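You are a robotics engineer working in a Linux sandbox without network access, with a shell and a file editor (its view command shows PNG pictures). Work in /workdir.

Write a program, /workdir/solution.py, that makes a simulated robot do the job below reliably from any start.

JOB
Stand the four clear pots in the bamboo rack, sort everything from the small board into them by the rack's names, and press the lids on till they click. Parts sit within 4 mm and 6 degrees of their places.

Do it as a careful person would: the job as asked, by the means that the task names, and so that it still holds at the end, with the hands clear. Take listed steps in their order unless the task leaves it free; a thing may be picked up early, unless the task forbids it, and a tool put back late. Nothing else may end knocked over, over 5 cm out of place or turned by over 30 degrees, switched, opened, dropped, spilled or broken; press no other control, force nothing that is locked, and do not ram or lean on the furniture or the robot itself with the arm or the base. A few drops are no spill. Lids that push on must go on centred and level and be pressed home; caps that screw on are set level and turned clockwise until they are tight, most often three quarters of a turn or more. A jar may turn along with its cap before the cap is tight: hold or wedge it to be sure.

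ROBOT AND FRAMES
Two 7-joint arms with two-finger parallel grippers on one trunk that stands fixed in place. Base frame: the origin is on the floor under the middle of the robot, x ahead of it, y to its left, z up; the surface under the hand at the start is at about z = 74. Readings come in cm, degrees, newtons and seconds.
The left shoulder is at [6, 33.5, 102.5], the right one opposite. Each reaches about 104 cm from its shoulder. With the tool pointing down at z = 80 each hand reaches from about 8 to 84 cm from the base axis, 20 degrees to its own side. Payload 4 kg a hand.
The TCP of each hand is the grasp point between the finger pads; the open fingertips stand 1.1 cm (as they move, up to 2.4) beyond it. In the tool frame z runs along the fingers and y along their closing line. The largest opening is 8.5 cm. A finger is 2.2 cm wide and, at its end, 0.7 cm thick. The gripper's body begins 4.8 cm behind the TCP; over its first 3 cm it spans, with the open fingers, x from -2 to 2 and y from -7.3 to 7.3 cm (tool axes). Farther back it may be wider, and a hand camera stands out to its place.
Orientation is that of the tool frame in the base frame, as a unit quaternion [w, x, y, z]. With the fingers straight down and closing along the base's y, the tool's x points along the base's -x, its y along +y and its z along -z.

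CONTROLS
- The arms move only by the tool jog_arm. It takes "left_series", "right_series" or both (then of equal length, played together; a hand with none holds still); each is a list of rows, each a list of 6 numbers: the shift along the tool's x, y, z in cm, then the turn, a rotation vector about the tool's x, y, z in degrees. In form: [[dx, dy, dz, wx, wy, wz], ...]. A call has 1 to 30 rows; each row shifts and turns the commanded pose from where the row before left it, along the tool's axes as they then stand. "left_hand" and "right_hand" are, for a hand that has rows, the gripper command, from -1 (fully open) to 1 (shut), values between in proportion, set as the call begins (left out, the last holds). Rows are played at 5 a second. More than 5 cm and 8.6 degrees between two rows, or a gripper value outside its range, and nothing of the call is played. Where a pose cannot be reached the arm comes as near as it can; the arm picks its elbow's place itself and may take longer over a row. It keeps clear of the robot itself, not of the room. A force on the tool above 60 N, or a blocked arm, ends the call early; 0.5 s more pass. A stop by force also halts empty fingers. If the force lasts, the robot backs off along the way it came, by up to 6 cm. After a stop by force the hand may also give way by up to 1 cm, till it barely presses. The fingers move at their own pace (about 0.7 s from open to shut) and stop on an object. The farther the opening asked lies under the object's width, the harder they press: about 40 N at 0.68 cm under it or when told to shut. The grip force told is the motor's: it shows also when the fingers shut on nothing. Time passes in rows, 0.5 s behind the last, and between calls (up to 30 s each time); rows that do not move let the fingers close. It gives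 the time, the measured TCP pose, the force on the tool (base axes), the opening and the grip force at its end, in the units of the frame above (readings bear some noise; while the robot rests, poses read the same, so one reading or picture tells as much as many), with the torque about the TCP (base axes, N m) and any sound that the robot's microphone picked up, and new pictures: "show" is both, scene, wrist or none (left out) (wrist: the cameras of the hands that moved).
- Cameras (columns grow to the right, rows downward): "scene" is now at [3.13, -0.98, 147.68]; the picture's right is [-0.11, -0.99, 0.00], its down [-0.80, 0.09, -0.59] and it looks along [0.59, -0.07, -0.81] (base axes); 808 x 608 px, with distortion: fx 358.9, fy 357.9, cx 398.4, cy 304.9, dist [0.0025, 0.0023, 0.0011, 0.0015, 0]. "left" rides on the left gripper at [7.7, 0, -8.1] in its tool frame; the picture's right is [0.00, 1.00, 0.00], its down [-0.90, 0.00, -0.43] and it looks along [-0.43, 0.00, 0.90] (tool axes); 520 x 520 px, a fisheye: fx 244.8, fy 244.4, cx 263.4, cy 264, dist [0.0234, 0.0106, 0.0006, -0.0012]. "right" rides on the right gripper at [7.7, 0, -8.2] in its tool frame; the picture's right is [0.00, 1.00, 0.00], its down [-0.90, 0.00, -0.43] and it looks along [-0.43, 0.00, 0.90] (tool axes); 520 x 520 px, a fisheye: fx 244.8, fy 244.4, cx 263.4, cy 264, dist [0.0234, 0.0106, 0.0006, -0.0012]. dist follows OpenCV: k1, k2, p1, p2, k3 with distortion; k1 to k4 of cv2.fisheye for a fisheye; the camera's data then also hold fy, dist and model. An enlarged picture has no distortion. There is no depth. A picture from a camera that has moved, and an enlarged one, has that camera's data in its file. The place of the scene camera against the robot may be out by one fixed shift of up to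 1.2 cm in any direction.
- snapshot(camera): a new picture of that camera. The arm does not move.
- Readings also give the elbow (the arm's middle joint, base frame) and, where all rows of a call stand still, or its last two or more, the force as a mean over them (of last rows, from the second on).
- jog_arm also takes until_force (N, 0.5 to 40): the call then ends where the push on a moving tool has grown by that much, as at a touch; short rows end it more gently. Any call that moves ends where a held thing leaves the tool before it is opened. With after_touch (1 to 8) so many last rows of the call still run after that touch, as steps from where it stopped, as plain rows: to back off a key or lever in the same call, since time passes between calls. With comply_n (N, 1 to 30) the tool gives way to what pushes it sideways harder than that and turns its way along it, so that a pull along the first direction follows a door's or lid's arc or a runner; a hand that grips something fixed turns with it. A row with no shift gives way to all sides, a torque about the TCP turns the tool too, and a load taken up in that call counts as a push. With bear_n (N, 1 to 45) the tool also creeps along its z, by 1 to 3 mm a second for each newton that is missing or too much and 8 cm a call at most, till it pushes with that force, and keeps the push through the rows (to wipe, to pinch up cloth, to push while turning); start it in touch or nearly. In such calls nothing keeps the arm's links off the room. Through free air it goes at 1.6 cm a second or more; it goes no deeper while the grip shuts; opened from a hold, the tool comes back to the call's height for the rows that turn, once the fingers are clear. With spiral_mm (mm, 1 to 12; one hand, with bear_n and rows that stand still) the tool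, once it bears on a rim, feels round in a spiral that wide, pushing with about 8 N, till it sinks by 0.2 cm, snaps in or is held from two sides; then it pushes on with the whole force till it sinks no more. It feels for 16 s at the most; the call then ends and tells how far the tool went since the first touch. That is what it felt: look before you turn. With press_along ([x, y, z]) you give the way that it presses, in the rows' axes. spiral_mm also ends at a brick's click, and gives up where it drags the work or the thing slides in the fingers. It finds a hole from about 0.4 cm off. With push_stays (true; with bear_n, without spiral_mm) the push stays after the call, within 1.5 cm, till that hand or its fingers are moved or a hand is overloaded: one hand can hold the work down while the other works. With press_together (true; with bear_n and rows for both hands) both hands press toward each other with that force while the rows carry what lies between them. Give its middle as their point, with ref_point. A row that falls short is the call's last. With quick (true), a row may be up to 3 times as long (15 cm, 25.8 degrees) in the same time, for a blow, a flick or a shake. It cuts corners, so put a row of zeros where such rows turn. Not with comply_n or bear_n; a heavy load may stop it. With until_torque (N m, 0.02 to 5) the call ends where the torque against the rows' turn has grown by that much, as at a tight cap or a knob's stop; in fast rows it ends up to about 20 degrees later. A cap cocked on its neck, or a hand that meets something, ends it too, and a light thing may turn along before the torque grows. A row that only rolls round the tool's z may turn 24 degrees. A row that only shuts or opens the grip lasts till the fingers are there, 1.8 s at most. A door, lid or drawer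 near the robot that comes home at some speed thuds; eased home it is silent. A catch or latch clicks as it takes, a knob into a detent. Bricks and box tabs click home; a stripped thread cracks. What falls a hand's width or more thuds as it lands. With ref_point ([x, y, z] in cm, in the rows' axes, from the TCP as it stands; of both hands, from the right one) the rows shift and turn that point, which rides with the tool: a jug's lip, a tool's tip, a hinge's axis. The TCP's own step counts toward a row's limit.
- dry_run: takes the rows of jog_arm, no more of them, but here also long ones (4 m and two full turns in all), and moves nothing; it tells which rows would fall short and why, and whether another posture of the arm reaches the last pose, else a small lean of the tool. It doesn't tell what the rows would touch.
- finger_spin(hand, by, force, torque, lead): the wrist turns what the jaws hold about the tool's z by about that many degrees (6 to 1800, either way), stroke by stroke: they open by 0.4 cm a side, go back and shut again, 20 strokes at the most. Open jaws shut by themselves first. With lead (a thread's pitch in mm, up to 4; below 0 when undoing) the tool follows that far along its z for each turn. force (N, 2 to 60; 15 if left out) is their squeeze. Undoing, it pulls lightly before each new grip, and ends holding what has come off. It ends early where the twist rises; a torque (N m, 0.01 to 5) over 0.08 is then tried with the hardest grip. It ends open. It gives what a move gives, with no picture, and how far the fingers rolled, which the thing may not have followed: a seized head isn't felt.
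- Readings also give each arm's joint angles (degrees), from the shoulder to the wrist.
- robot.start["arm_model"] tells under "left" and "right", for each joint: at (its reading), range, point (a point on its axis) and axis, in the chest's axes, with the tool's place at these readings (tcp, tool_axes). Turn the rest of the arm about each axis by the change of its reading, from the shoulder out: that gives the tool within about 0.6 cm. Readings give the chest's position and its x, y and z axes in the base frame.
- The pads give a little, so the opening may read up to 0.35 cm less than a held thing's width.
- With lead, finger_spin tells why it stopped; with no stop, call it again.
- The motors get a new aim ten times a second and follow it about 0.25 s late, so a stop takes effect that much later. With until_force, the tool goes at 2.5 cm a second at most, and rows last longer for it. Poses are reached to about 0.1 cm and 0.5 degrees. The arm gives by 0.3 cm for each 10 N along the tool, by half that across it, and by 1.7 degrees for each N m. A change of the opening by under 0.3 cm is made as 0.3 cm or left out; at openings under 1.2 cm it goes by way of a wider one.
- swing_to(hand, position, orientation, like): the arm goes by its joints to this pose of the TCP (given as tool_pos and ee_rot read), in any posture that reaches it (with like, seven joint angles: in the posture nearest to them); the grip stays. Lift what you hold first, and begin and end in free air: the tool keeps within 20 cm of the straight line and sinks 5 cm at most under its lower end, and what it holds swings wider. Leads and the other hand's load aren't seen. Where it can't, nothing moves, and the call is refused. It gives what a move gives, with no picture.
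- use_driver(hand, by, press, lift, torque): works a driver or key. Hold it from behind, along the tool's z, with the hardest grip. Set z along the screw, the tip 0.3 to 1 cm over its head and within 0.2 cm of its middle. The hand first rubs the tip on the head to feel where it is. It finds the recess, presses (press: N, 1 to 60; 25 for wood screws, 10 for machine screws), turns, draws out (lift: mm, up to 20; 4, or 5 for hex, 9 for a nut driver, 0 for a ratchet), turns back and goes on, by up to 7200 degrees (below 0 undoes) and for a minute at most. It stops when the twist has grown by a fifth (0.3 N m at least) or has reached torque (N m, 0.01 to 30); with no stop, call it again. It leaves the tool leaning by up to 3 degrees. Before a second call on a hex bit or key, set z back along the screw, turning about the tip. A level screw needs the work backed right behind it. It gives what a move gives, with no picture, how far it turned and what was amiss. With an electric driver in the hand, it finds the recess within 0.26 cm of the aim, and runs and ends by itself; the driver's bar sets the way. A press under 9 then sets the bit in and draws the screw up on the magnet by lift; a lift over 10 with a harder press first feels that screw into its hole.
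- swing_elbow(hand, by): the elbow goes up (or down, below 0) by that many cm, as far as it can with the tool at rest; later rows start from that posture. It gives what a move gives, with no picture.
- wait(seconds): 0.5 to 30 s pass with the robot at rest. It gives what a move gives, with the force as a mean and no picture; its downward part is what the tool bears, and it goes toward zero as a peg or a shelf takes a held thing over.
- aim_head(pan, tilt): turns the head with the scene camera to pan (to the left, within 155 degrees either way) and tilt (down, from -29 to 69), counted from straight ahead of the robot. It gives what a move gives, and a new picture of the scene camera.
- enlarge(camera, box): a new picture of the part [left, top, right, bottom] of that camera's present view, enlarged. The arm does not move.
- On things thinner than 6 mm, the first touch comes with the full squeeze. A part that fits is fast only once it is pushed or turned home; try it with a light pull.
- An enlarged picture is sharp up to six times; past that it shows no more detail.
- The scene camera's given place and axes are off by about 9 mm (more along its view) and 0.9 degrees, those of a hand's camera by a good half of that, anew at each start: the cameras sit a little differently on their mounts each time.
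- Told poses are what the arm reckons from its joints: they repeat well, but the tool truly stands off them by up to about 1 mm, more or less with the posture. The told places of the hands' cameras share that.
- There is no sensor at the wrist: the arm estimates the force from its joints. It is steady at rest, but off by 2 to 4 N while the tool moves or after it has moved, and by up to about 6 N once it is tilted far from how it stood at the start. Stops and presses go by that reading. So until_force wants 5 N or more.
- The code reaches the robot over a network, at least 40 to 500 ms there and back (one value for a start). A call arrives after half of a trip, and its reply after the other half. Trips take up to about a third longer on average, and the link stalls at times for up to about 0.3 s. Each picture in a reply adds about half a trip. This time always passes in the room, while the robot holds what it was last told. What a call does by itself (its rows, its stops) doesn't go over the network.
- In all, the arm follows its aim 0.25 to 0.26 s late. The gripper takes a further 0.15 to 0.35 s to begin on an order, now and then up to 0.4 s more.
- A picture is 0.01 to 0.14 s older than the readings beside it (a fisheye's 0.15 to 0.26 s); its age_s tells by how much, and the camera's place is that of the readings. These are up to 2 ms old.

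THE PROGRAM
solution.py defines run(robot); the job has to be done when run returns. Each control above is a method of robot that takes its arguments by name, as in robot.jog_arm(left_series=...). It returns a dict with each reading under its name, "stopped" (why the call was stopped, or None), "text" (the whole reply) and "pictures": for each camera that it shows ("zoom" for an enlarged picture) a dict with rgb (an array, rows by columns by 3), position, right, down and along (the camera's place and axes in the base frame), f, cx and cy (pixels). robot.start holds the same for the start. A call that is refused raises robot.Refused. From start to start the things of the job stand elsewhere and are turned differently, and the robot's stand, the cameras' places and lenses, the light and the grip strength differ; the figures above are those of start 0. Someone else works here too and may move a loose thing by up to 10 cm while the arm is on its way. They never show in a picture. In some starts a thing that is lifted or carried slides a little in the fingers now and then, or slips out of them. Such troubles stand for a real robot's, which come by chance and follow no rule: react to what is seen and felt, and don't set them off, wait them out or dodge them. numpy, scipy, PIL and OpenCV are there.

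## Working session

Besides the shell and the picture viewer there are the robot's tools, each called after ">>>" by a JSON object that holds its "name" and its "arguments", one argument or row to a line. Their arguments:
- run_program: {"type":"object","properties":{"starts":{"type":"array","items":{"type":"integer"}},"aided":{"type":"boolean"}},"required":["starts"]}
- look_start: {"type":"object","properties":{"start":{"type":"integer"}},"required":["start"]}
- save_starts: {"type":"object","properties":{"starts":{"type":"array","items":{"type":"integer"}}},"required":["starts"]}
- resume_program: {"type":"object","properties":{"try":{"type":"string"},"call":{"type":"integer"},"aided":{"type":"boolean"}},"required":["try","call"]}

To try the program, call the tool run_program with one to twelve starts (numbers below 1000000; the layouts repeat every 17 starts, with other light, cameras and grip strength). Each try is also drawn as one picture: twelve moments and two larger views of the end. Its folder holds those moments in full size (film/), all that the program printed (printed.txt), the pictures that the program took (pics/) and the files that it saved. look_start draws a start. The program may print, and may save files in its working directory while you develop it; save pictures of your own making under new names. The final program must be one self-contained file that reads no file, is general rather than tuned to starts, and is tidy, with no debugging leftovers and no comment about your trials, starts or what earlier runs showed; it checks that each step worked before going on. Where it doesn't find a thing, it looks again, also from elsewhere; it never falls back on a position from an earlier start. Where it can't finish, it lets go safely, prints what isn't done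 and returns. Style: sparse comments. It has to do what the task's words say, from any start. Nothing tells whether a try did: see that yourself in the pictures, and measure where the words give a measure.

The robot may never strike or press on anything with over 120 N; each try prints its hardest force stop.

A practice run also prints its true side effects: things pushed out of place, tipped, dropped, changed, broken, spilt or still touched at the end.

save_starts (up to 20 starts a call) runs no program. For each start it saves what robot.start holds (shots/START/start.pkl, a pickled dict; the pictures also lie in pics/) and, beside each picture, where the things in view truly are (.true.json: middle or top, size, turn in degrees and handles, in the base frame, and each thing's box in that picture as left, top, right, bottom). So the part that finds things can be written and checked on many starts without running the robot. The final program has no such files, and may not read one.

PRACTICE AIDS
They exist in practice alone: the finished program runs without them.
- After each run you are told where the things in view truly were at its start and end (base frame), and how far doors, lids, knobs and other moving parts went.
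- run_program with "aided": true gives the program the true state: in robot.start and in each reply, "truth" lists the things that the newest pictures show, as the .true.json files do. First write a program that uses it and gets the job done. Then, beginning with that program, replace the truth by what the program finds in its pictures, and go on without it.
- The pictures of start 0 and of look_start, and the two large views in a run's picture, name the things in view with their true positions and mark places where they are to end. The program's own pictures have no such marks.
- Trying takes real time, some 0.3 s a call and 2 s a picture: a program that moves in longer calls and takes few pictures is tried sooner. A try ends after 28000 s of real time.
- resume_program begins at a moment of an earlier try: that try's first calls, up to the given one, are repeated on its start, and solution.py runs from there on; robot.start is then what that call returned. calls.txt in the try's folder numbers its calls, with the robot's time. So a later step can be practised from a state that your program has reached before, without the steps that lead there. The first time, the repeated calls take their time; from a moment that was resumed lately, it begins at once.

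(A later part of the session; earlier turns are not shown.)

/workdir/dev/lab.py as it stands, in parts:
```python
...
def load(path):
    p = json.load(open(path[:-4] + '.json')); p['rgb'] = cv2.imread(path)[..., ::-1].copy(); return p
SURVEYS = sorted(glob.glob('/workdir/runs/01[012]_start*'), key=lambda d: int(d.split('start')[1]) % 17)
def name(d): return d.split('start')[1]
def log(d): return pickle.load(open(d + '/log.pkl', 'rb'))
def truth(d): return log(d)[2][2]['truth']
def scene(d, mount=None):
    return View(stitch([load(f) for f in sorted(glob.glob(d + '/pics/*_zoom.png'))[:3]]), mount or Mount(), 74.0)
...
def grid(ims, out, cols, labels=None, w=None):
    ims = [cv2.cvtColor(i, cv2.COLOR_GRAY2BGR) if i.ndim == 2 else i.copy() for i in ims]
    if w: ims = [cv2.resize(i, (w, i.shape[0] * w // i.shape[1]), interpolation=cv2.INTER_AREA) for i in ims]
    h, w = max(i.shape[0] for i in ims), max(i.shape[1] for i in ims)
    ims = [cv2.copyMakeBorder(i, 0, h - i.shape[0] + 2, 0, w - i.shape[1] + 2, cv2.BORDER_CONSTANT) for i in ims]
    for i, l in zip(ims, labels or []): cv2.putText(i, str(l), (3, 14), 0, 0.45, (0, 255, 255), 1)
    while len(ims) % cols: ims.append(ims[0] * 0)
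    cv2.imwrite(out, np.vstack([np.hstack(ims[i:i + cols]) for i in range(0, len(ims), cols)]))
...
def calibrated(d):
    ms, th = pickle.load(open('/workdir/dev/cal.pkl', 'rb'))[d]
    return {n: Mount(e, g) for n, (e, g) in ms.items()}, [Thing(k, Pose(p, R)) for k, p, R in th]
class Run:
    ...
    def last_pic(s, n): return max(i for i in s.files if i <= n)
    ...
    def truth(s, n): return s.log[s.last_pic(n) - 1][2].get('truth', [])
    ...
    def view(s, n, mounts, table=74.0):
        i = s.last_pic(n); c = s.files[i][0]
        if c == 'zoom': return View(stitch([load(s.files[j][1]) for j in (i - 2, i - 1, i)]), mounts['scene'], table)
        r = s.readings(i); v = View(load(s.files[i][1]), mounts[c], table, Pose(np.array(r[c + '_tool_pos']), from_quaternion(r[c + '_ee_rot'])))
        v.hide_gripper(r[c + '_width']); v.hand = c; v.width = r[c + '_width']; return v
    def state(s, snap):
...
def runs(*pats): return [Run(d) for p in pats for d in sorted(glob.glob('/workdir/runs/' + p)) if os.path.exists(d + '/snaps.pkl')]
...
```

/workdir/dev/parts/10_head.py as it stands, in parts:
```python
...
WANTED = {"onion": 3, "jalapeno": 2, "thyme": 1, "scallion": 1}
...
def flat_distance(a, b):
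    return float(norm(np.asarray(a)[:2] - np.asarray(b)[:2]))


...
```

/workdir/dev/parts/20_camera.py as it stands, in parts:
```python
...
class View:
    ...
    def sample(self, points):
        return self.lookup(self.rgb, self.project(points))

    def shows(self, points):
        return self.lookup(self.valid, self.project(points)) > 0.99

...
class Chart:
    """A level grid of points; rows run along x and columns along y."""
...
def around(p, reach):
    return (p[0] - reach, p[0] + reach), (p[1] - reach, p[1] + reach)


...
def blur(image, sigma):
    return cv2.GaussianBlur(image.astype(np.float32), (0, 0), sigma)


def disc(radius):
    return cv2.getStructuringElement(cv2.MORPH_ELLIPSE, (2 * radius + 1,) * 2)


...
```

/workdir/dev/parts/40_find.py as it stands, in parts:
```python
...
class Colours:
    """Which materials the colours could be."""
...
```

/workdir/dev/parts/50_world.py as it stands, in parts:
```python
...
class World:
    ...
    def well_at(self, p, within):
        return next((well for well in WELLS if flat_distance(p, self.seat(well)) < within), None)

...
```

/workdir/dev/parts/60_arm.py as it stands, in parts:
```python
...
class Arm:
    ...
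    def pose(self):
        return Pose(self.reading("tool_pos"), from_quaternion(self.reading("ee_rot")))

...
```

```bash
cd /workdir/runs; cut -c1-330 017_start17/notes.txt | head -120
```

```text
[8] survey () -> view table 74.00 rack@[ 59.7  -13.72  76.  ]yaw-81 err[-1.2  -0.82] z75.0 t0; pot@[43.58 -8.73 79.3 ]tilt0 err[-0.92 -0.93] z76.7 t0; pot@[ 42.09 -20.4   79.3 ]tilt0 err[-0.91 -0.8 ] z76.7 t0; pot@[ 39.13 -32.39  79.3 ]tilt0 err[-0.87 -0.79] z76.7 t0; pot@[41.19  5.34 79.3 ]tilt0 err[-0.81 -1.06] z76.7 t0; lid@[
[27] learn_cameras () ->  {'scene': array([-0.39,  0.39, -0.61,  0.8 , -0.42, -0.04]), 'left': array([ 0.3 , -0.07, -1.08,  0.4 ,  0.3 , -0.34]), 'right': array([-0.15, -0.38, -0.39, -0.46,  0.36, -0.05])}
[31] survey () -> view table 73.97 rack@[ 60.76 -12.94  75.97]yaw-80 err[-0.14 -0.04] z75.0 t0; pot@[44.36 -7.85 79.27]tilt0 err[-0.14 -0.05] z76.7 t0; pot@[ 42.86 -19.64  79.27]tilt0 err[-0.14 -0.04] z76.7 t0; pot@[ 39.89 -31.72  79.27]tilt0 err[-0.11 -0.12] z76.7 t0; pot@[41.88  6.37 79.27]tilt0 err[-0.12 -0.03] z76.7 t0; lid@
[31] choose (pot@[41.88  6.37 79.27]tilt0, [[59.28  2.32 79.87  0.  ]]) -> (right, <c0.0 [38.84  3.33 78.97]y-45 o2.3>) 
[33] locate (pot@[41.88  6.37 79.27]tilt0) ->  pot@[42.04  6.3  79.27]tilt0 err[ 0.04 -0.1 ] z76.7 t0
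[33] choose (pot@[42.04  6.3  79.27]tilt0, [[59.28  2.32 79.87  0.  ]], (right)) -> (right, <c0.0 [39.    3.26 78.97]y-45 o2.3>) 
[35] feel ([39.    3.26 78.97]y-45) -> -0.03 at [38.96  3.23 78.94]y-45 w2.28 gf0 F[0.8 0.3 2. ] 
[39] carry (right, [[59.28  2.32 79.87  0.  ]]) -> [55.26  1.25 79.87]y-75 at [55.27  1.18 82.59]y-75 w0.44 gf33 F[ 0.8 -1.3 -1.1]  j[ 45.  51.  21.  70. -19.  61.  83.]
[40] check_grip (load(pot [0.   4.16 0.05])) ->  pot@[59.29  2.35 82.82]tilt3 err[0.09 0.05] z80.1 t3
[40] find_seat (0, load(pot [ 0.09  4.19 -0.18])) -> [59.37  2.26 79.87] rack err[-0.01 -0.11] z75.0 t0 pot err[ 0.17 -0.04] z80.1 t3
[42] feel ([55.53  1.25 79.24]y-75) -> 0.63 at [55.63  1.16 79.87]y-75r1p0 w0.44 gf33 F[ 0.8 -0.5  1. ] stop
[45] locate (pot@[59.66  2.26 80.15]tilt2) ->  pot@[59.58  2.24 79.87]tilt0 err[-0.02 -0.06] z77.3 t0
[45] do (pot, 0) ->  
[45] choose (pot@[44.36 -7.85 79.27]tilt0, [[61.08 -7.86 79.87  0.  ]]) -> (right, <c0.0 [40.2  -8.97 78.97]y-75 o2.3>) 
[47] locate (pot@[44.36 -7.85 79.27]tilt0) ->  pot@[44.41 -7.88 79.27]tilt0 err[-0.09 -0.08] z76.7 t0
[47] choose (pot@[44.41 -7.88 79.27]tilt0, [[61.08 -7.86 79.87  0.  ]], (right)) -> (right, <c0.0 [40.26 -9.   78.97]y-75 o2.3>) 
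[49] feel ([40.26 -9.   78.97]y-75) -> 0.01 at [40.24 -8.99 78.98]y-75 w2.28 gf0 F[ 1.  -0.5  0.3] 
[53] carry (right, [[61.08 -7.86 79.87  0.  ]]) -> [56.91 -8.21 79.82]y-85 at [56.93 -8.23 82.53]y-85 w0.44 gf33 F[ 0.6  0.2 -0.6]  j[ 38.  48.  22.  79. -19.  56.  83.]
[54] check_grip (load(pot [ 0.    4.18 -0.  ])) ->  pot@[61.09 -7.74 82.72]tilt3 err[-0.01  0.06] z80.1 t3
[54] find_seat (1, load(pot [ 0.13  4.19 -0.15])) -> [61.08 -7.82 79.87] rack err[-0.06 -0.13] z75.0 t0 pot err[-0.02 -0.02] z80.1 t3
[56] feel ([57.09 -8.14 79.27]y-85) -> 0.55 at [57.07 -8.17 79.82]y-85r2p0 w0.44 gf33 F[ 0.8 -1.7  1.3] stop
[59] locate (pot@[61.19 -7.72 80.09]tilt2) ->  pot@[61.18 -7.82 79.87]tilt0 err[-0.02 -0.12] z77.3 t0
[59] do (pot, 1) ->  
[59] choose (pot@[ 42.86 -19.64  79.27]tilt0, [[ 62.74 -17.91  79.87   0.  ]]) -> (right, <c0.0 [ 38.56 -19.64  78.97]y-90 o2.3>) 
[61] locate (pot@[ 42.86 -19.64  79.27]tilt0) ->  pot@[ 42.91 -19.63  79.27]tilt0 err[-0.09 -0.03] z76.7 t0
[61] choose (pot@[ 42.91 -19.63  79.27]tilt0, [[ 62.74 -17.91  79.87   0.  ]], (right)) -> (right, <c0.0 [ 38.61 -19.63  78.97]y-90 o2.3>) 
[63] feel ([ 38.61 -19.63  78.97]y-90) -> 0.02 at [ 38.63 -19.52  78.99]y-90 w2.39 gf0 F[ 1.1 -0.2  0.9] 
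[67] carry (right, [[ 62.74 -17.91  79.87   0.  ]]) -> [ 58.6  -17.82  79.86]y-90 at [ 58.6  -17.92  82.63]y-90 w0.51 gf33 F[ 0.9 -0.6  0.2]  j[ 29.  46.  24.  84. -20.  54.  90.]
[68] check_grip (load(pot [-0.09  4.14  0.04])) ->  pot@[ 62.79 -17.94  82.77]tilt2 err[-0.01 -0.04] z80.1 t3
[68] find_seat (2, load(pot [-0.02  4.2  -0.09])) -> [ 62.73 -17.86  79.87] rack err[-0.11 -0.12] z75.0 t0 pot err[-0.07  0.04] z80.1 t3
[70] feel ([ 58.73 -17.74  79.32]y-90) -> 0.56 at [ 58.88 -17.7   79.88]y-90r1p0 w0.51 gf34 F[-0.1  1.2  2. ] stop
[73] locate (pot@[ 63.13 -17.72  80.08]tilt2) ->  pot@[ 62.96 -17.79  79.87]tilt0 err[-0.04 -0.09] z77.3 t0
[73] do (pot, 2) ->  
[73] choose (pot@[ 39.89 -31.72  79.27]tilt0, [[ 64.5  -27.92  79.87   0.  ]]) -> (right, <c0.0 [ 44.19 -31.72  78.97]y-90 o2.3>) 
[75] locate (pot@[ 39.89 -31.72  79.27]tilt0) ->  pot@[ 39.84 -31.66  79.27]tilt0 err[-0.16 -0.06] z76.7 t0
[75] choose (pot@[ 39.84 -31.66  79.27]tilt0, [[ 64.5  -27.92  79.87   0.  ]], (right)) -> (right, <c0.0 [ 44.14 -31.66  78.97]y-90 o2.3>) 
[77] feel ([ 44.14 -31.66  78.97]y-90) -> -0.03 at [ 44.16 -31.7   78.94]y-90 w2.39 gf0 F[0.6 0.3 0.1] 
[80] carry (right, [[ 64.5  -27.92  79.87   0.  ]]) -> [ 67.23 -31.13  79.75]y-140 at [ 67.18 -31.13  82.5 ]y-140r-1p0 w0.51 gf33 F[ 1.2 -0.7 -0.7]  j[ 17.  56.  36.  65. -32.  68.  58.]
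[81] check_grip (load(pot [-0.06 -4.22 -0.05])) ->  pot@[ 64.5  -27.82  82.78]tilt2 err[-0.2  -0.02] z80.1 t2
[81] find_seat (3, load(pot [ 0.05 -4.27 -0.2 ])) -> [ 64.43 -27.88  79.87] rack err[-0.25 -0.09] z75.0 t0 pot err[-0.27 -0.08] z80.1 t2
[83] feel ([ 67.02 -31.    79.19]y-140r-1p0) -> 0.60 at [ 67.07 -30.94  79.79]y-140r-2p0 w0.51 gf34 F[-0.1  0.2  0.9] stop
[86] locate (pot@[ 64.43 -27.66  80.11]tilt2) ->  pot@[ 64.37 -27.72  79.87]tilt0 err[-0.13 -0.02] z77.3 t0
[86] do (pot, 3) ->  
[91] survey () -> view table 73.97 rack@[ 60.83 -13.01  75.97]yaw-80 err[-0.17 -0.11] z75.0 t0; pot@[59.52  2.3  79.87]tilt0 err[-0.08 -0.  ] z77.3 t0; pot@[61.19 -7.76 79.87]tilt0 err[-0.11 -0.06] z77.3 t0; pot@[ 62.97 -17.77  79.87]tilt0 err[-0.03 -0.07] z77.3 t0; pot@[ 64.41 -27.71  79.87]tilt0 err[-0.09 -0.01] z77.3 t0; lid@
[91] choose (onion@[59.79  9.89 75.57]yaw0, ..) -> (left, <c0.6 [59.79  9.89 77.06]y105 o4.4>) 
[93] locate (onion@[59.79  9.89 75.57]yaw0) ->  onion@[59.8   9.93 75.57]yaw-0 err[-0.2   0.13] z75.5 t140
[93] choose (onion@[59.8   9.93 75.57]yaw-0, .., (left)) -> (left, <c0.5 [59.8   9.93 77.06]y105 o4.4>) 
[95] feel ([59.8   9.93 77.06]y105) -> -0.03 at [59.82 10.01 77.03]y105 w4.45 gf0 F[-2.5  0.3  0.9] 
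[98] squeeze (3.30, 6) ->  at [59.81 10.01 77.06]y105 w3.15 gf8 F[-2.5  0.2  0.9] 
[100] carry (left, ..) -> [60.84  2.26 78.76]y180 at [60.81  2.3  84.58]y-180 w3.15 gf9 F[0.5 0.7 1.5]  j[ 35.  53.  13.  60. -11.  68. -23.]
[101] find_seat (0, load(onion [0.08 0.   1.49])) -> [59.55  2.34 79.87] rack err[-0.19 -0.13] z75.0 t0 pot err[-0.05  0.04] z77.3 t0
[103] feel ([61.08  2.34 78.76]y180) -> 0.01 at [61.08  2.34 78.77]y180 w3.15 gf8 F[-0.1  1.7  2.4] 
[106] inspect (0) -> (onion@[61.19  2.15 76.57]yaw0) onion@[61.19  2.15 76.57]yaw0 err[-0.21 -0.05] z76.5 t143
[106] do (onion, 0) ->  
[106] choose (onion@[64.13 30.18 75.57]yaw0, ..) -> (left, <c0.1 [64.13 30.18 77.06]y180 o5.2>) 
[108] locate (onion@[64.13 30.18 75.57]yaw0) ->  onion@[64.54 30.19 75.57]yaw-0 err[ 0.04 -0.11] z75.6 t0
[108] choose (onion@[64.54 30.19 75.57]yaw-0, .., (left)) -> (left, <c0.1 [64.54 30.19 77.06]y180 o5.2>) 
[110] feel ([64.54 30.19 77.06]y180) -> -0.06 at [64.53 30.21 77.  ]y-180 w5.24 gf0 F[-1.2  0.2  1.6] 
[113] squeeze (3.30, 6) ->  at [64.54 30.21 77.03]y-180 w3.08 gf8 F[-1.1  0.3  1.9] 
[115] carry (left, ..) -> [61.26  2.24 80.83]y180 at [61.25  2.13 84.32]y-180 w3.08 gf8 F[ 1.2 -1.6  0.6]  j[ 35.  54.  13.  58. -12.  68. -23.]
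[116] find_seat (0, load(onion [-0.01  0.    1.46])) -> [59.6   2.36 79.87] rack err[-0.19 -0.13] z75.0 t0 pot err[-0.1  -0.04] z77.3 t0
[118] feel ([61.5   2.36 80.83]y180) -> 0.29 at [61.67  2.34 81.12]y180 w3.08 gf8 F[ 0.8 -2.9  3.1] stop
[121] inspect (0) -> () onion@[61.22  2.15 76.57]yaw-0 err[-0.18 -0.05] z76.5 t143; onion@[61.67  2.34 76.57]yaw-1 err[-0.03 -0.06] z79.7 t4
[121] do (onion, 0) SETBACK the onion does not show in its pot
[128] survey () -> view table 73.97 rack@[ 60.84 -12.99  75.97]yaw-80 err[-0.16 -0.09] z75.0 t0; pot@[59.54  2.31 79.87]tilt0 err[-0.16 -0.09] z77.3 t0; pot@[61.2  -7.74 79.87]tilt0 err[-0.1  -0.04] z77.3 t0; pot@[ 62.97 -17.76  79.87]tilt0 err[-0.03 -0.06] z77.3 t0; pot@[ 64.4  -27.7   79.87]tilt0 err[-0.1  0. ] z77.3 t0; onion
[128] choose (onion@[65.08  2.58 75.57]yaw0, ..) ->  
[128] choose (onion@[65.08  2.58 75.57]yaw0, ..) ->  
[128] do (onion, 0) SETBACK there is no way to take the onion
[132] survey () -> view table 73.97 rack@[ 60.84 -12.99  75.97]yaw-80 err[-0.16 -0.09] z75.0 t0; pot@[59.54  2.31 79.87]tilt0 err[-0.16 -0.09] z77.3 t0; pot@[61.2  -7.74 79.87]tilt0 err[-0.1  -0.04] z77.3 t0; pot@[ 62.97 -17.76  79.87]tilt0 err[-0.03 -0.06] z77.3 t0; pot@[ 64.4  -27.7   79.87]tilt0 err[-0.1  0. ] z77.3 t0; onion
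[132] choose (onion@[65.09  2.57 75.57]yaw0, ..) ->  
[132] choose (onion@[65.09  2.57 75.57]yaw0, ..) ->  
[132] do (onion, 0) SETBACK there is no way to take the onion
[136] survey () -> view table 73.97 rack@[ 60.84 -12.99  75.97]yaw-80 err[-0.16 -0.09] z75.0 t0; pot@[59.54  2.31 79.87]tilt0 err[-0.16 -0.09] z77.3 t0; pot@[61.2  -7.74 79.87]tilt0 err[-0.1  -0.04] z77.3 t0; pot@[ 62.97 -17.76  79.87]tilt0 err[-0.03 -0.06] z77.3 t0; pot@[ 64.4  -27.7   79.87]tilt0 err[-0.1  0. ] z77.3 t0; onion
[136] choose (jalapeno@[53.72 23.01 76.37]yaw0, ..) -> (left, <c1.1 [53.72 23.01 78.1 ]y180 o3.9>) 
[138] locate (jalapeno@[53.72 23.01 76.37]yaw0) ->  jalapeno@[53.87 22.85 76.37]yaw0 err[-0.13  0.15] z76.4 t0
[138] choose (jalapeno@[53.87 22.85 76.37]yaw0, .., (left)) -> (left, <c1.1 [53.87 22.85 78.1 ]y180 o3.9>) 
[140] feel ([53.87 22.85 78.1 ]y180) -> -0.02 at [53.85 22.87 78.08]y-180 w3.88 gf0 F[-0.3  0.8  2.2] 
[142] squeeze (2.00, 6) ->  at [53.87 22.87 78.11]y180 w1.84 gf32 F[-0.2  0.7  2.4] 
[143] do (jalapeno, 1) SETBACK the fingers did not get hold of the jalapeno
[150] survey () -> view table 73.97 rack@[ 60.84 -12.99  75.97]yaw-80 err[-0.16 -0.09] z75.0 t0; pot@[59.54  2.31 79.87]tilt0 err[-0.16 -0.09] z77.3 t0; pot@[61.2  -7.74 79.87]tilt0 err[-0.1  -0.04] z77.3 t0; pot@[ 62.97 -17.76  79.87]tilt0 err[-0.03 -0.06] z77.3 t0; pot@[ 64.4  -27.7   79.87]tilt0 err[-0.1  0. ] z77.3 t0; onion
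[150] choose (jalapeno@[53.73 23.01 76.37]yaw0, ..) -> (left, <c2.8 [53.73 23.01 78.1 ]y12 o3.9>) 
[152] locate (jalapeno@[53.73 23.01 76.37]yaw0) ->  jalapeno@[53.52 23.11 76.37]yaw0 err[-0.48  0.31] z76.4 t0
[152] choose (jalapeno@[53.52 23.11 76.37]yaw0, .., (left)) -> (left, <c2.8 [53.52 23.11 78.1 ]y12 o3.9>) 
[154] feel ([53.52 23.11 78.1 ]y12) -> -0.00 at [53.53 23.15 78.1 ]y12 w3.88 gf0 F[-0.4 -1.1  3.4] 
[157] squeeze (2.00, 6) ->  at [53.52 23.15 78.1 ]y12 w1.84 gf11 F[-0.4 -1.2  3.5] 
[159] carry (left, ..) -> [61.64 -8.77 78.34]y30r-15p0 at [61.67 -8.73 84.17]y30r-15p-0 w1.84 gf11 F[0.7 0.3 0.7]  j[ 27.  55. -16.  61.   9.  52. 111.]
[160] find_seat (1, load(jalapeno [ 0.01 -0.    1.73])) -> [61.09 -7.67 79.87] rack err[-0.23 -0.04] z75.0 t0 pot err[-0.21  0.03] z77.3 t0
[162] feel ([61.67 -8.67 78.34]y30r-15p0) -> -0.07 at [61.66 -8.63 78.27]y30r-15p-0 w1.84 gf12 F[-0.2  1.2  1.6] 
[165] inspect (1) -> (jalapeno@[61.65 -9.38 75.97]yaw30) jalapeno@[61.65 -9.38 75.97]yaw30 err[-0.55  0.02] z75.8 t39
[165] do (jalapeno, 1) ->  
[165] choose (jalapeno@[56.57 35.78 74.97]yaw25, ..) -> (left, <c1.9 [56.72 36.18 76.55]y-155 o3.1>) 
[167] locate (jalapeno@[56.57 35.78 74.97]yaw25) ->  jalapeno@[57.02 35.84 74.97]yaw25 err[0.02 0.04] z75.1 t89
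[167] choose (jalapeno@[57.02 35.84 74.97]yaw25, .., (left)) -> (left, <c1.7 [57.17 36.24 76.55]y-155 o3.1>) 
[169] feel ([57.17 36.24 76.55]y-155) -> -0.04 at [57.19 36.18 76.51]y-155 w3.12 gf0 F[-0.7 -1.9 -0.7] 
[172] squeeze (2.00, 6) ->  at [57.18 36.17 76.51]y-155 w1.92 gf13 F[-0.7 -2.  -0.4] 
[175] carry (left, ..) -> [60.93 -7.33 78.83]y120r0p15 at [60.83 -7.3  84.64]y120r0p15 w1.92 gf13 F[ 0.1 -0.2  1. ]  j[ 36.  51.   7.  66. -17.  50.  37.]
[176] find_seat (1, load(jalapeno [-0.29  0.    1.54])) -> [60.91 -7.66 79.87] rack err[-0.19 -0.14] z75.0 t0 pot err[-0.19 -0.06] z77.3 t0
[178] feel ([60.85 -7.26 78.83]y120r0p15) -> 0.11 at [60.84 -7.32 78.94]y120r-0p15 w1.92 gf14 F[-0.4  0.3  0.7] 
[181] inspect (1) -> (thyme@[60.83 -8.1  75.87]yaw115) jalapeno@[61.69 -9.47 75.97]yaw30 err[-0.51  0.03] z75.8 t44; jalapeno@[60.9  -7.42 75.97]yaw-60 err[ 0.4  -0.52] z76.4 t112
[181] do (jalapeno, 1) SETBACK the jalapeno does not show in its pot
[188] survey () -> view table 73.97 rack@[ 60.84 -12.98  75.97]yaw-80 err[-0.16 -0.08] z75.0 t0; pot@[59.55  2.32 79.87]tilt0 err[-0.15 -0.08] z77.3 t0; pot@[61.21 -7.73 79.87]tilt0 err[ 0.11 -0.13] z77.3 t0; pot@[ 62.97 -17.75  79.87]tilt0 err[-0.03 -0.05] z77.3 t0; pot@[ 64.4  -27.69  79.87]tilt0 err[-0.1   0.01] z77.3 t0; oni
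[188] choose (thyme@[38.32 29.91 74.87]yaw80, ..) ->  
[188] choose (thyme@[38.32 29.91 74.87]yaw80, ..) -> (left, <c5.4 [38.32 29.91 75.92]y170 o8.5>) 
[190] locate (thyme@[38.32 29.91 74.87]yaw80) ->  thyme@[38.21 29.65 74.87]yaw90 err[-0.19 -0.15] z74.9 t0
[190] choose (thyme@[38.21 29.65 74.87]yaw90, .., (left)) -> (left, <c7.9 [38.52 29.59 76.08]y170r-0p-15 o8.5>) 
[192] feel ([38.52 29.59 76.08]y170r-0p-15) -> -0.08 at [38.48 29.58 76.01]y170r-0p-15 w8.50 gf0 F[-1.8  1.   1.1] 
[197] STOPPED stopped in row 3 (left hand): the held thing left the tool; the commanded pose is now the measured one
[198] squeeze (6.60, 6) ->  at [38.6  29.48 76.2 ]y170r0p-15 w5.57 gf11 F[-3.   0.4  4.3] 
[199] do (thyme, 2) SETBACK the fingers did not get hold of the thyme
[206] survey () -> view table 73.97 rack@[ 60.84 -12.98  75.97]yaw-80 err[-0.16 -0.08] z75.0 t0; pot@[59.55  2.32 79.87]tilt0 err[-0.15 -0.08] z77.3 t0; pot@[61.21 -7.73 79.87]tilt0 err[ 0.11 -0.13] z77.3 t0; pot@[ 62.97 -17.75  79.87]tilt0 err[-0.03 -0.05] z77.3 t0; pot@[ 64.4  -27.69  79.87]tilt0 err[-0.1   0.01] z77.3 t0; oni
[206] choose (thyme@[38.02 29.48 74.87]yaw80, ..) ->  
[206] choose (thyme@[38.02 29.48 74.87]yaw80, ..) -> (right, <c7.2 [38.02 29.48 75.92]y-10 o8.5>) 
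[208] locate (thyme@[38.02 29.48 74.87]yaw80) ->  thyme@[38.13 29.11 74.87]yaw90 err[-0.07 -0.29] z74.9 t0
[208] choose (thyme@[38.13 29.11 74.87]yaw90, .., (right)) -> (right, <c8.1 [38.13 29.11 75.92]y-10 o8.5>) 
[210] feel ([38.13 29.11 75.92]y-10) -> -0.05 at [38.2  29.05 75.87]y-10 w8.50 gf0 F[ 1.2 -0.3  0.4] 
[215] STOPPED stopped in row 3 (right hand): the held thing left the tool; the commanded pose is now the measured one
[216] squeeze (6.60, 6) ->  at [38.2  29.02 76.07]y-10 w5.53 gf10 F[0.4 0.8 3.9] 
[217] do (thyme, 2) SETBACK the fingers did not get hold of the thyme
[224] survey () -> view table 73.97 rack@[ 60.84 -12.98  75.97]yaw-80 err[-0.16 -0.08] z75.0 t0; pot@[59.55  2.32 79.87]tilt0 err[-0.15 -0.08] z77.3 t0; pot@[61.21 -7.73 79.87]tilt0 err[ 0.11 -0.13] z77.3 t0; pot@[ 62.97 -17.75  79.87]tilt0 err[-0.03 -0.05] z77.3 t0; pot@[ 64.4  -27.69  79.87]tilt0 err[-0.1   0.01] z77.3 t0; oni
[224] choose (thyme@[37.89 28.91 74.87]yaw75, ..) ->  
```

View /workdir/runs/017_start17/film.png

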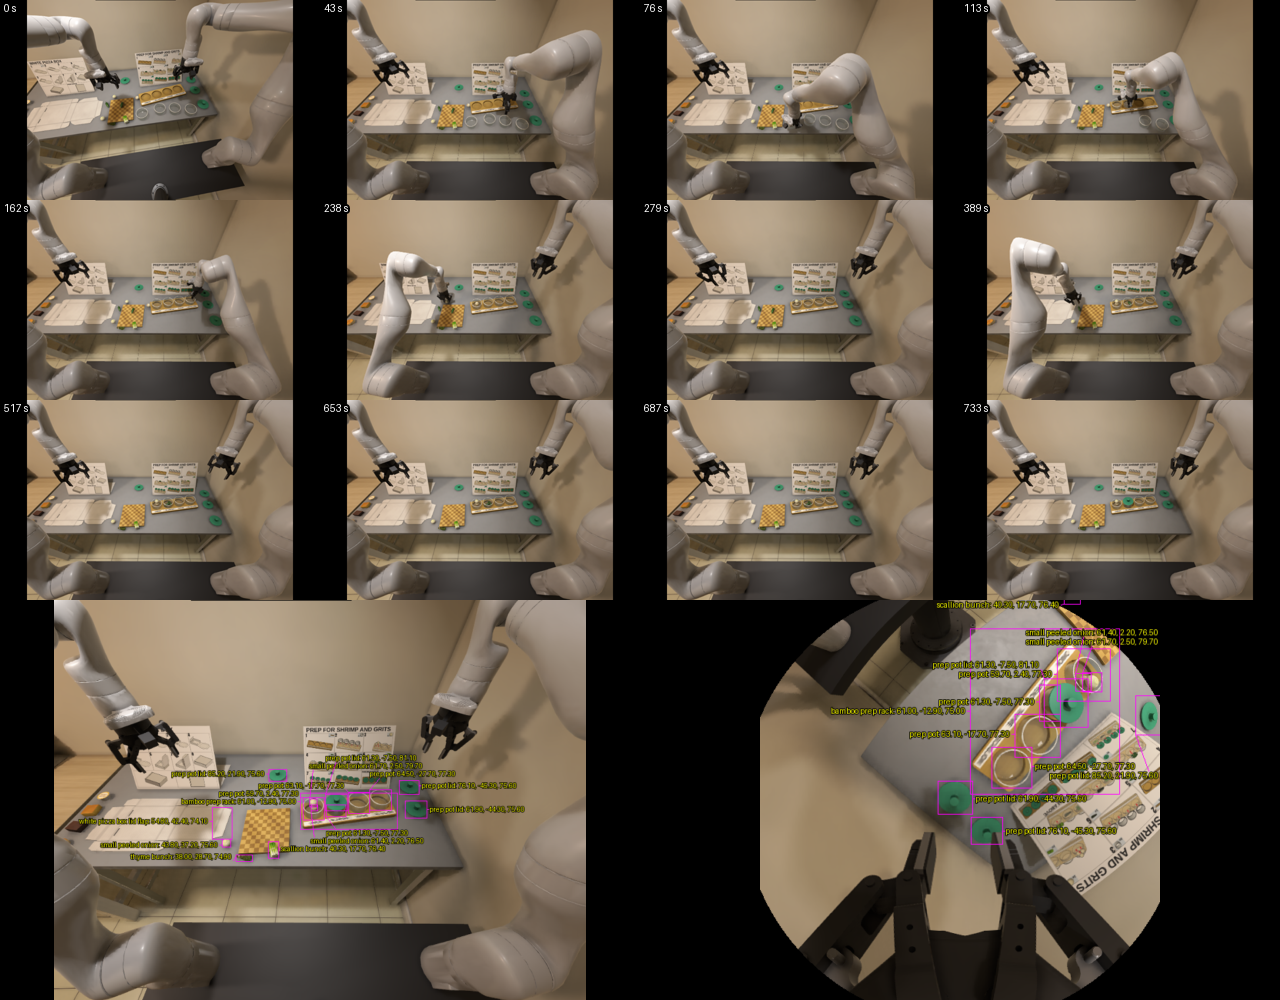

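```bash
cd /workdir/runs; cut -c1-250 017_start17/notes.txt | sed -n '121,150p' | grep -v survey; cd ../dev; cat t12.py; python - <<'EOF'
from lab import *
r=Run('017_start17')
for i in list(range(139,144))+list(range(192,199)):
    n,k,x=r.log[i]; print(i+1,n,k.get('left_hand'),x['t'],x['left_width'],x['left_gripper_force'])
EOF
```

```text
[224] choose (thyme@[37.89 28.91 74.87]yaw75, ..) -> (right, <c8.6 [37.58 28.99 76.08]y165r0p15 o8.5>) 
[226] locate (thyme@[37.89 28.91 74.87]yaw75) ->  thyme@[38.1  28.76 74.87]yaw80 err[ 0.   -0.14] z74.9 t0
[226] choose (thyme@[38.1  28.76 74.87]yaw80, .., (right)) -> (right, <c8.3 [37.78 28.82 76.08]y170r0p15 o8.5>) 
[228] feel ([37.78 28.82 76.08]y170r0p15) -> -0.06 at [37.83 28.85 76.03]y170r-0p15 w8.50 gf0 F[ 1.  -1.3  1.3] 
[233] STOPPED stopped in row 3 (right hand): the held thing left the tool; the commanded pose is now the measured one
[234] squeeze (6.60, 6) ->  at [37.81 28.92 76.29]y170r0p15 w5.47 gf10 F[ 1.1 -0.8  1. ] 
[235] do (thyme, 2) SETBACK the fingers did not get hold of the thyme
[244] choose (scallion@[40.66 17.99 76.42]yaw-160, ..) -> (right, <c1.0 [40.66 17.99 78.08]y20 o5.0>) 
[247] locate (scallion@[40.66 17.99 76.42]yaw-160) SETBACK the scallion is not where it was seen
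[247] do (scallion, 3) SETBACK the scallion is not where it was seen
[254] choose (scallion@[40.75 17.94 76.42]yaw-160, ..) -> (right, <c1.0 [40.75 17.94 78.08]y20 o5.0>) 
[256] locate (scallion@[40.75 17.94 76.42]yaw-160) SETBACK the scallion is not where it was seen
[256] do (scallion, 3) SETBACK the scallion is not where it was seen
[263] choose (scallion@[40.67 17.94 76.42]yaw-160, ..) -> (right, <c1.0 [40.67 17.94 78.08]y20 o5.0>) 
[266] locate (scallion@[40.67 17.94 76.42]yaw-160) SETBACK the scallion is not where it was seen
[266] do (scallion, 3) SETBACK the scallion is not where it was seen
[273] choose (scallion@[40.75 17.94 76.42]yaw-160, ..) -> (right, <c1.0 [40.75 17.94 78.08]y20 o5.0>) 
[275] locate (scallion@[40.75 17.94 76.42]yaw-160) SETBACK the scallion is not where it was seen
[275] do (scallion, 3) SETBACK the scallion is not where it was seen
[286] choose (lid@[ 45.2  -45.39  74.57]tilt0, [[61.07 -7.77 80.02  0.  ]]) -> (right, <c0.1 [ 45.2  -45.39  77.53]y-60 o4.5>) 
[288] locate (lid@[ 45.2  -45.39  74.57]tilt0) ->  lid@[ 45.19 -45.27  74.57]tilt0 err[-0.11  0.03] z75.6 t0
[288] choose (lid@[ 45.19 -45.27  74.57]tilt0, [[61.07 -7.77 80.02  0.  ]], (right)) -> (right, <c0.1 [ 45.19 -45.27  77.53]y-60 o4.5>) 
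[290] feel ([ 45.19 -45.27  77.53]y-60) -> -0.05 at [ 45.2  -45.3   77.48]y-60 w4.52 gf0 F[ 1.2 -0.9  1.2] 
[294] carry (right, [[61.07 -7.77 80.02  0.  ]]) -> [61.06 -7.79 82.94]y-90 at [61.07 -7.81 86.58]y-90 w2.39 gf36 F[ 0.1 -0.6 -0.8]  j[ 38.  50.  28.  66. -23.  69.  80.]
from lab import *
kinds=sys.argv[1].split(','); ims=[];L=[];E=[]
for r in runs(*sys.argv[2:]):
    for n,w,e,a in r.each('locate'):
        k,p,R=a[0]
        if k not in kinds or abs(w.table-74)>0.5: continue
        v=r.view(n,e.mounts,w.table); t=min(w.all(k),key=lambda t:norm(t.p-p)); t0=Thing(k,t.pose)
        T=[u for u in true_things(r.truth(n)) if u.kind==k]; u=min(T,key=lambda u:flat_distance(u.p,p)) if T else t0
        try: e.locate(v,t); err=t.p-u.p; ok=True
        except Setback: ok=False; err=t0.p-u.p
        if ok: E.append(err)
        if not ok or norm(err[:2])>float(os.environ.get('TOL',0.35)):
            ims.append(crop(v,u.p,80,3,[([t0],(255,0,0))]+[([t],(0,0,255))]*ok)); L.append(f'{r.name} {n} {"" if ok else "LOST"} {err.round(1)}')
E=np.array(E); print(len(E),'found; rms',np.sqrt((E**2).mean(0)),'median',np.median(np.abs(E),axis=0),len(ims),'shown')
if ims: grid(ims[:24],'m0.png',6 if len(ims)>12 else 4,L,w=320 if len(ims)>12 else 440)
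140 jog_arm None 307.0 3.88 0.0
141 jog_arm 0.49411764705882355 308.9 2.2 0.1
142 jog_arm 0.5647058823529412 310.7 1.84 31.7
143 jog_arm 0.08235294117647063 312.7 3.88 0.0
144 jog_arm 0.08235294117647063 314.3 3.88 0.1
193 jog_arm -0.588235294117647 453.2 6.76 0.7
194 jog_arm -0.5176470588235293 454.6 6.44 0.2
195 jog_arm -0.44705882352941195 456.1 6.16 1.0
196 jog_arm -0.37647058823529433 458.0 5.93 0.3
197 jog_arm -0.3058823529411767 460.7 5.72 5.3
198 jog_arm -0.2352941176470591 462.5 5.57 10.9
199 jog_arm -1.0 464.7 8.47 0.1
```

```bash
cd /workdir/dev; python t12.py jalapeno,scallion,thyme '017*'; grep -h "squeeze" ../runs/01[457]*/notes.txt | sed 's/ at .* w/ w/' | cut -c1-60 | sort -k3 | awk '{print $3,$6,$7}' | tr '\n' ';'; python - <<'EOF'
from lab import *
r=Run('017_start17')
for t in r.truth(8):
    if any(k in t['name'] for k in WANTED): print({k:v for k,v in t.items() if k not in ('box',)})
EOF
```

```text
14 found; rms [0.26 0.33 0.09] median [0.16 0.2  0.03] 14 shown
(2.00, w1.84 gf11;(2.00, w1.84 gf32;(2.00, w1.92 gf13;(2.00, w1.92 gf13;(2.00, w1.92 gf14;(2.00, w1.92 gf14;(2.00, w1.92 gf15;(2.00, w1.92 gf16;(2.00, w1.96 gf13;(2.00, w1.96 gf16;(2.00, w1.97 gf13;(2.00, w1.97 gf15;(2.40, w2.16 gf11;(2.40, w2.20 gf10;(2.40, w2.20 gf12;(2.40, w2.20 gf13;(2.40, w2.20 gf9;(2.40, w2.21 gf9;(3.10, w2.56 gf11;(3.10, w2.64 gf14;(3.10, w2.68 gf14;(3.10, w2.72 gf13;(3.10, w2.73 gf13;(3.10, w2.83 gf8;(3.20, w3.00 gf9;(3.20, w3.04 gf9;(3.20, w3.04 gf9;(3.20, w3.12 gf12;(3.20, w3.15 gf6;(3.30, w3.04 gf7;(3.30, w3.08 gf8;(3.30, w3.12 gf11;(3.30, w3.13 gf13;(3.30, w3.13 gf13;(3.30, w3.15 gf10;(3.30, w3.15 gf8;(6.60, w5.47 gf10;(6.60, w5.53 gf10;(6.60, w5.57 gf11;(6.60, w5.72 gf6;{'name': 'small peeled onion', 'centre': [64.5, 30.3, 75.6], 'size': [3.3, 3.1, 3.2], 'yaw':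 104.0, 'tilt': 0, 'foot_top_z': [74.0, 77.1]}
{'name': 'small peeled onion', 'centre': [43.8, 37.2, 75.6], 'size': [3.3, 3.1, 3.2], 'yaw': 28.0, 'tilt': 0, 'foot_top_z': [74.0, 77.1]}
{'name': 'small peeled onion', 'centre': [60.0, 9.9, 75.5], 'size': [3.3, 3.1, 3.2], 'yaw': 70.0, 'tilt': 139, 'foot_top_z': [73.0, 78.0]}
{'name': 'small jalapeno', 'centre': [57.0, 35.8, 75.1], 'size': [4.7, 4.6, 2.0], 'yaw': -157.0, 'tilt': 89, 'foot_top_z': [71.9, 78.4]}
{'name': 'small jalapeno', 'centre': [54.0, 22.7, 76.4], 'size': [4.7, 4.6, 2.0], 'yaw': 123.0, 'tilt': 0, 'foot_top_z': [75.4, 77.4]}
{'name': 'thyme bunch', 'centre': [38.4, 29.8, 74.9], 'size': [5.4, 5.4, 1.8], 'yaw': -142.0, 'tilt': 0, 'foot_top_z': [74.0, 75.8]}
{'name': 'scallion bunch', 'centre': [39.8, 19.2, 76.4], 'size': [6.0, 6.0, 2.1], 'yaw': -26.0, 'tilt': 0, 'foot_top_z': [75.4, 77.5]}
```

View /workdir/dev/m0.png

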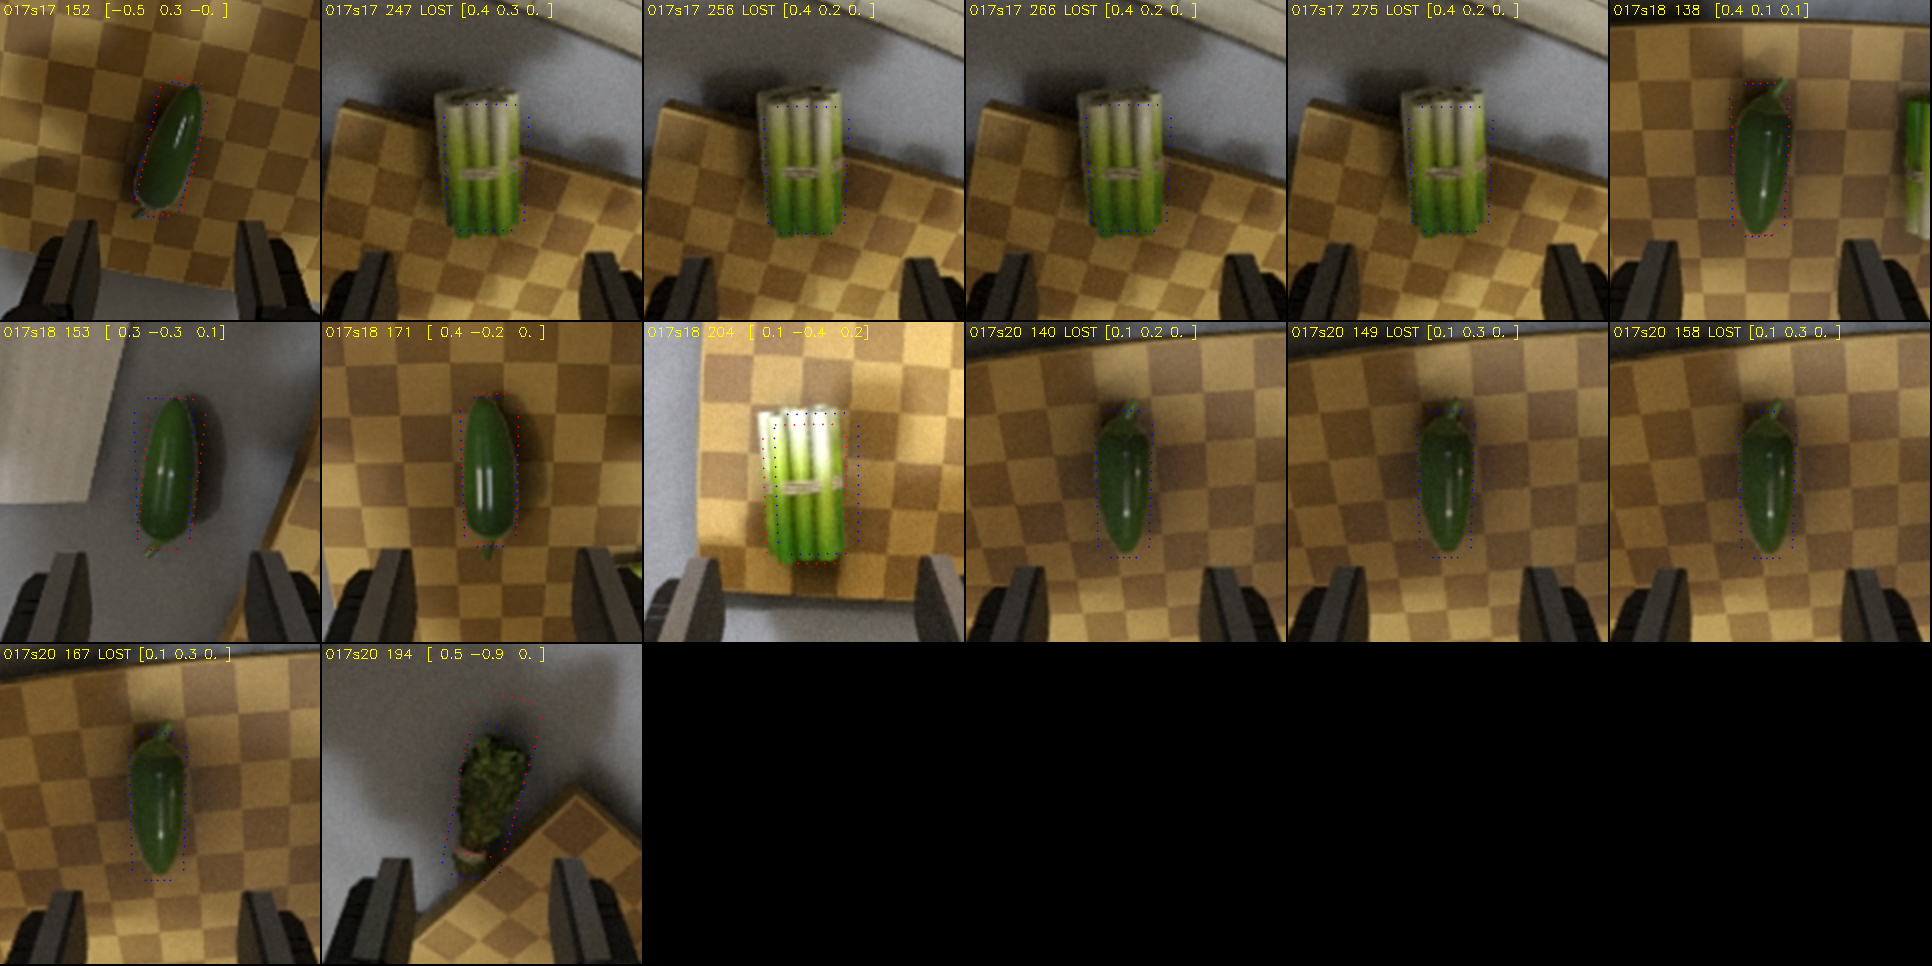

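```bash
cd /workdir/dev; cat > t22.py <<'EOF'
# dataset of green pieces: charts round the true places
from lab import *
D=[]
def add(v, tr, tag, w=None):
    for t in tr:
        k=[k for k in ('jalapeno','thyme','scallion') if k in t['name']]
        if not k: continue
        p=np.array(t['centre']); 
        if v.fisheye and norm(p-v.pose.p)>36: continue
        ch=Chart(around(p,6.5),p[2],0.13)
        mid=norm(ch.points-p,axis=2)<2.5
        if v.shows(ch.points)[mid].mean()<0.9: continue
        inpot=w is not None and w.well_at(p,4) is not None
        if inpot and (not v.fisheye or any('pot lid' in u['name'] and flat_distance(u['centre'],p)<6 for u in tr)): continue
        if p[2]>77.5: continue
        D.append(dict(kind=k[0],rgb=v.sample(ch.points).astype(np.float16),shows=v.shows(ch.points),tag=tag,fish=v.fisheye,dist=norm(p-v.pose.p),inpot=inpot,yaw=t['yaw']+45))
for d in SURVEYS:
    m,_=calibrated(d); add(scene(d,m['scene']),truth(d),name(d))
for r in runs(*sys.argv[1:]):
    seen=set()
    for n,f,b in r.snaps:
        if f=='choose' or not b['mounts']['left'][0].any(): continue
        i=r.last_pic(n+4*(f=='survey'))
        if i in seen or r.files[i][0]=='scene': continue
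        seen.add(i); w,e,a=r.state((n,f,b))
        try: v=r.view(i,e.mounts,w.table)
        except Exception as x: continue
        add(v,r.truth(i),f'{r.name} {i}',w)
pickle.dump(D,open('greens.pkl','wb')); print(Counter((d['kind'],d['fish'],bool(d['inpot'])) for d in D))
EOF
python t22.py '015*' '017*'
cat > t23.py <<'EOF'
from lab import *
import matplotlib; matplotlib.use('Agg'); import matplotlib.pyplot as plt
D=pickle.load(open('greens.pkl','rb'))
x,y=0.13*(np.mgrid[:100,:100]-49.5); rad=np.hypot(x,y)
F=[]
for d in D:
    rgb=d['rgb'][:100,:100].astype(np.float32); c=Colours(blur(rgb,0.8)); leaf=c.leaf&d['shows'][:100,:100]; mid=leaf&(rad<1.8)
    if mid.sum()<60: print('few',d['kind'],d['tag'],mid.sum()); continue
    out=(rad>3.3)&(rad<5)&~leaf&d['shows'][:100,:100]
    core=cv2.erode(mid.astype(np.uint8),disc(2))>0
    if core.sum()<10: core=mid
    tex=np.abs(c.light-blur(c.light,1.5))[core]
    F.append((d,dict(red=np.median(c.red[mid]),blue=np.median(c.blue[mid]),blue10=np.percentile(c.blue[mid],10),light=np.percentile(c.light[mid],75),rel=np.percentile(c.light[mid],75)-np.median(c.light[out]),tex=np.percentile(tex,50),area=(leaf&(rad<3.5)).sum()*.13**2,redsd=np.std(c.red[mid]))))
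fig,ax=plt.subplots(2,3,figsize=(18,11))
for row,fish in enumerate((False,True)):
    for a,(u,v) in zip(ax[row],(('light','rel'),('red','blue'),('red','tex'))):
        for d,f in F:
            if d['fish']==fish: a.plot(f[u],f[v],'x' if d['inpot'] else '.',color={'jalapeno':'r','thyme':'b','scallion':'g'}[d['kind']])
        a.set_xlabel(u);a.set_ylabel(v);a.grid()
plt.tight_layout();plt.savefig('m0.png',dpi=80)
EOF
python t23.py
```

```text
Counter({('jalapeno', False, False): 174, ('scallion', False, False): 91, ('thyme', False, False): 90, ('jalapeno', True, False): 83, ('scallion', True, False): 34, ('jalapeno', True, True): 32, ('thyme', True, False): 28, ('thyme', True, True): 23, ('scallion', True, True): 19})Traceback (most recent call last):
  File "/workdir/dev/t23.py", line 2, in <module>
    import matplotlib; matplotlib.use('Agg'); import matplotlib.pyplot as plt
    ^^^^^^^^^^^^^^^^^
ModuleNotFoundError: No module named 'matplotlib'
```

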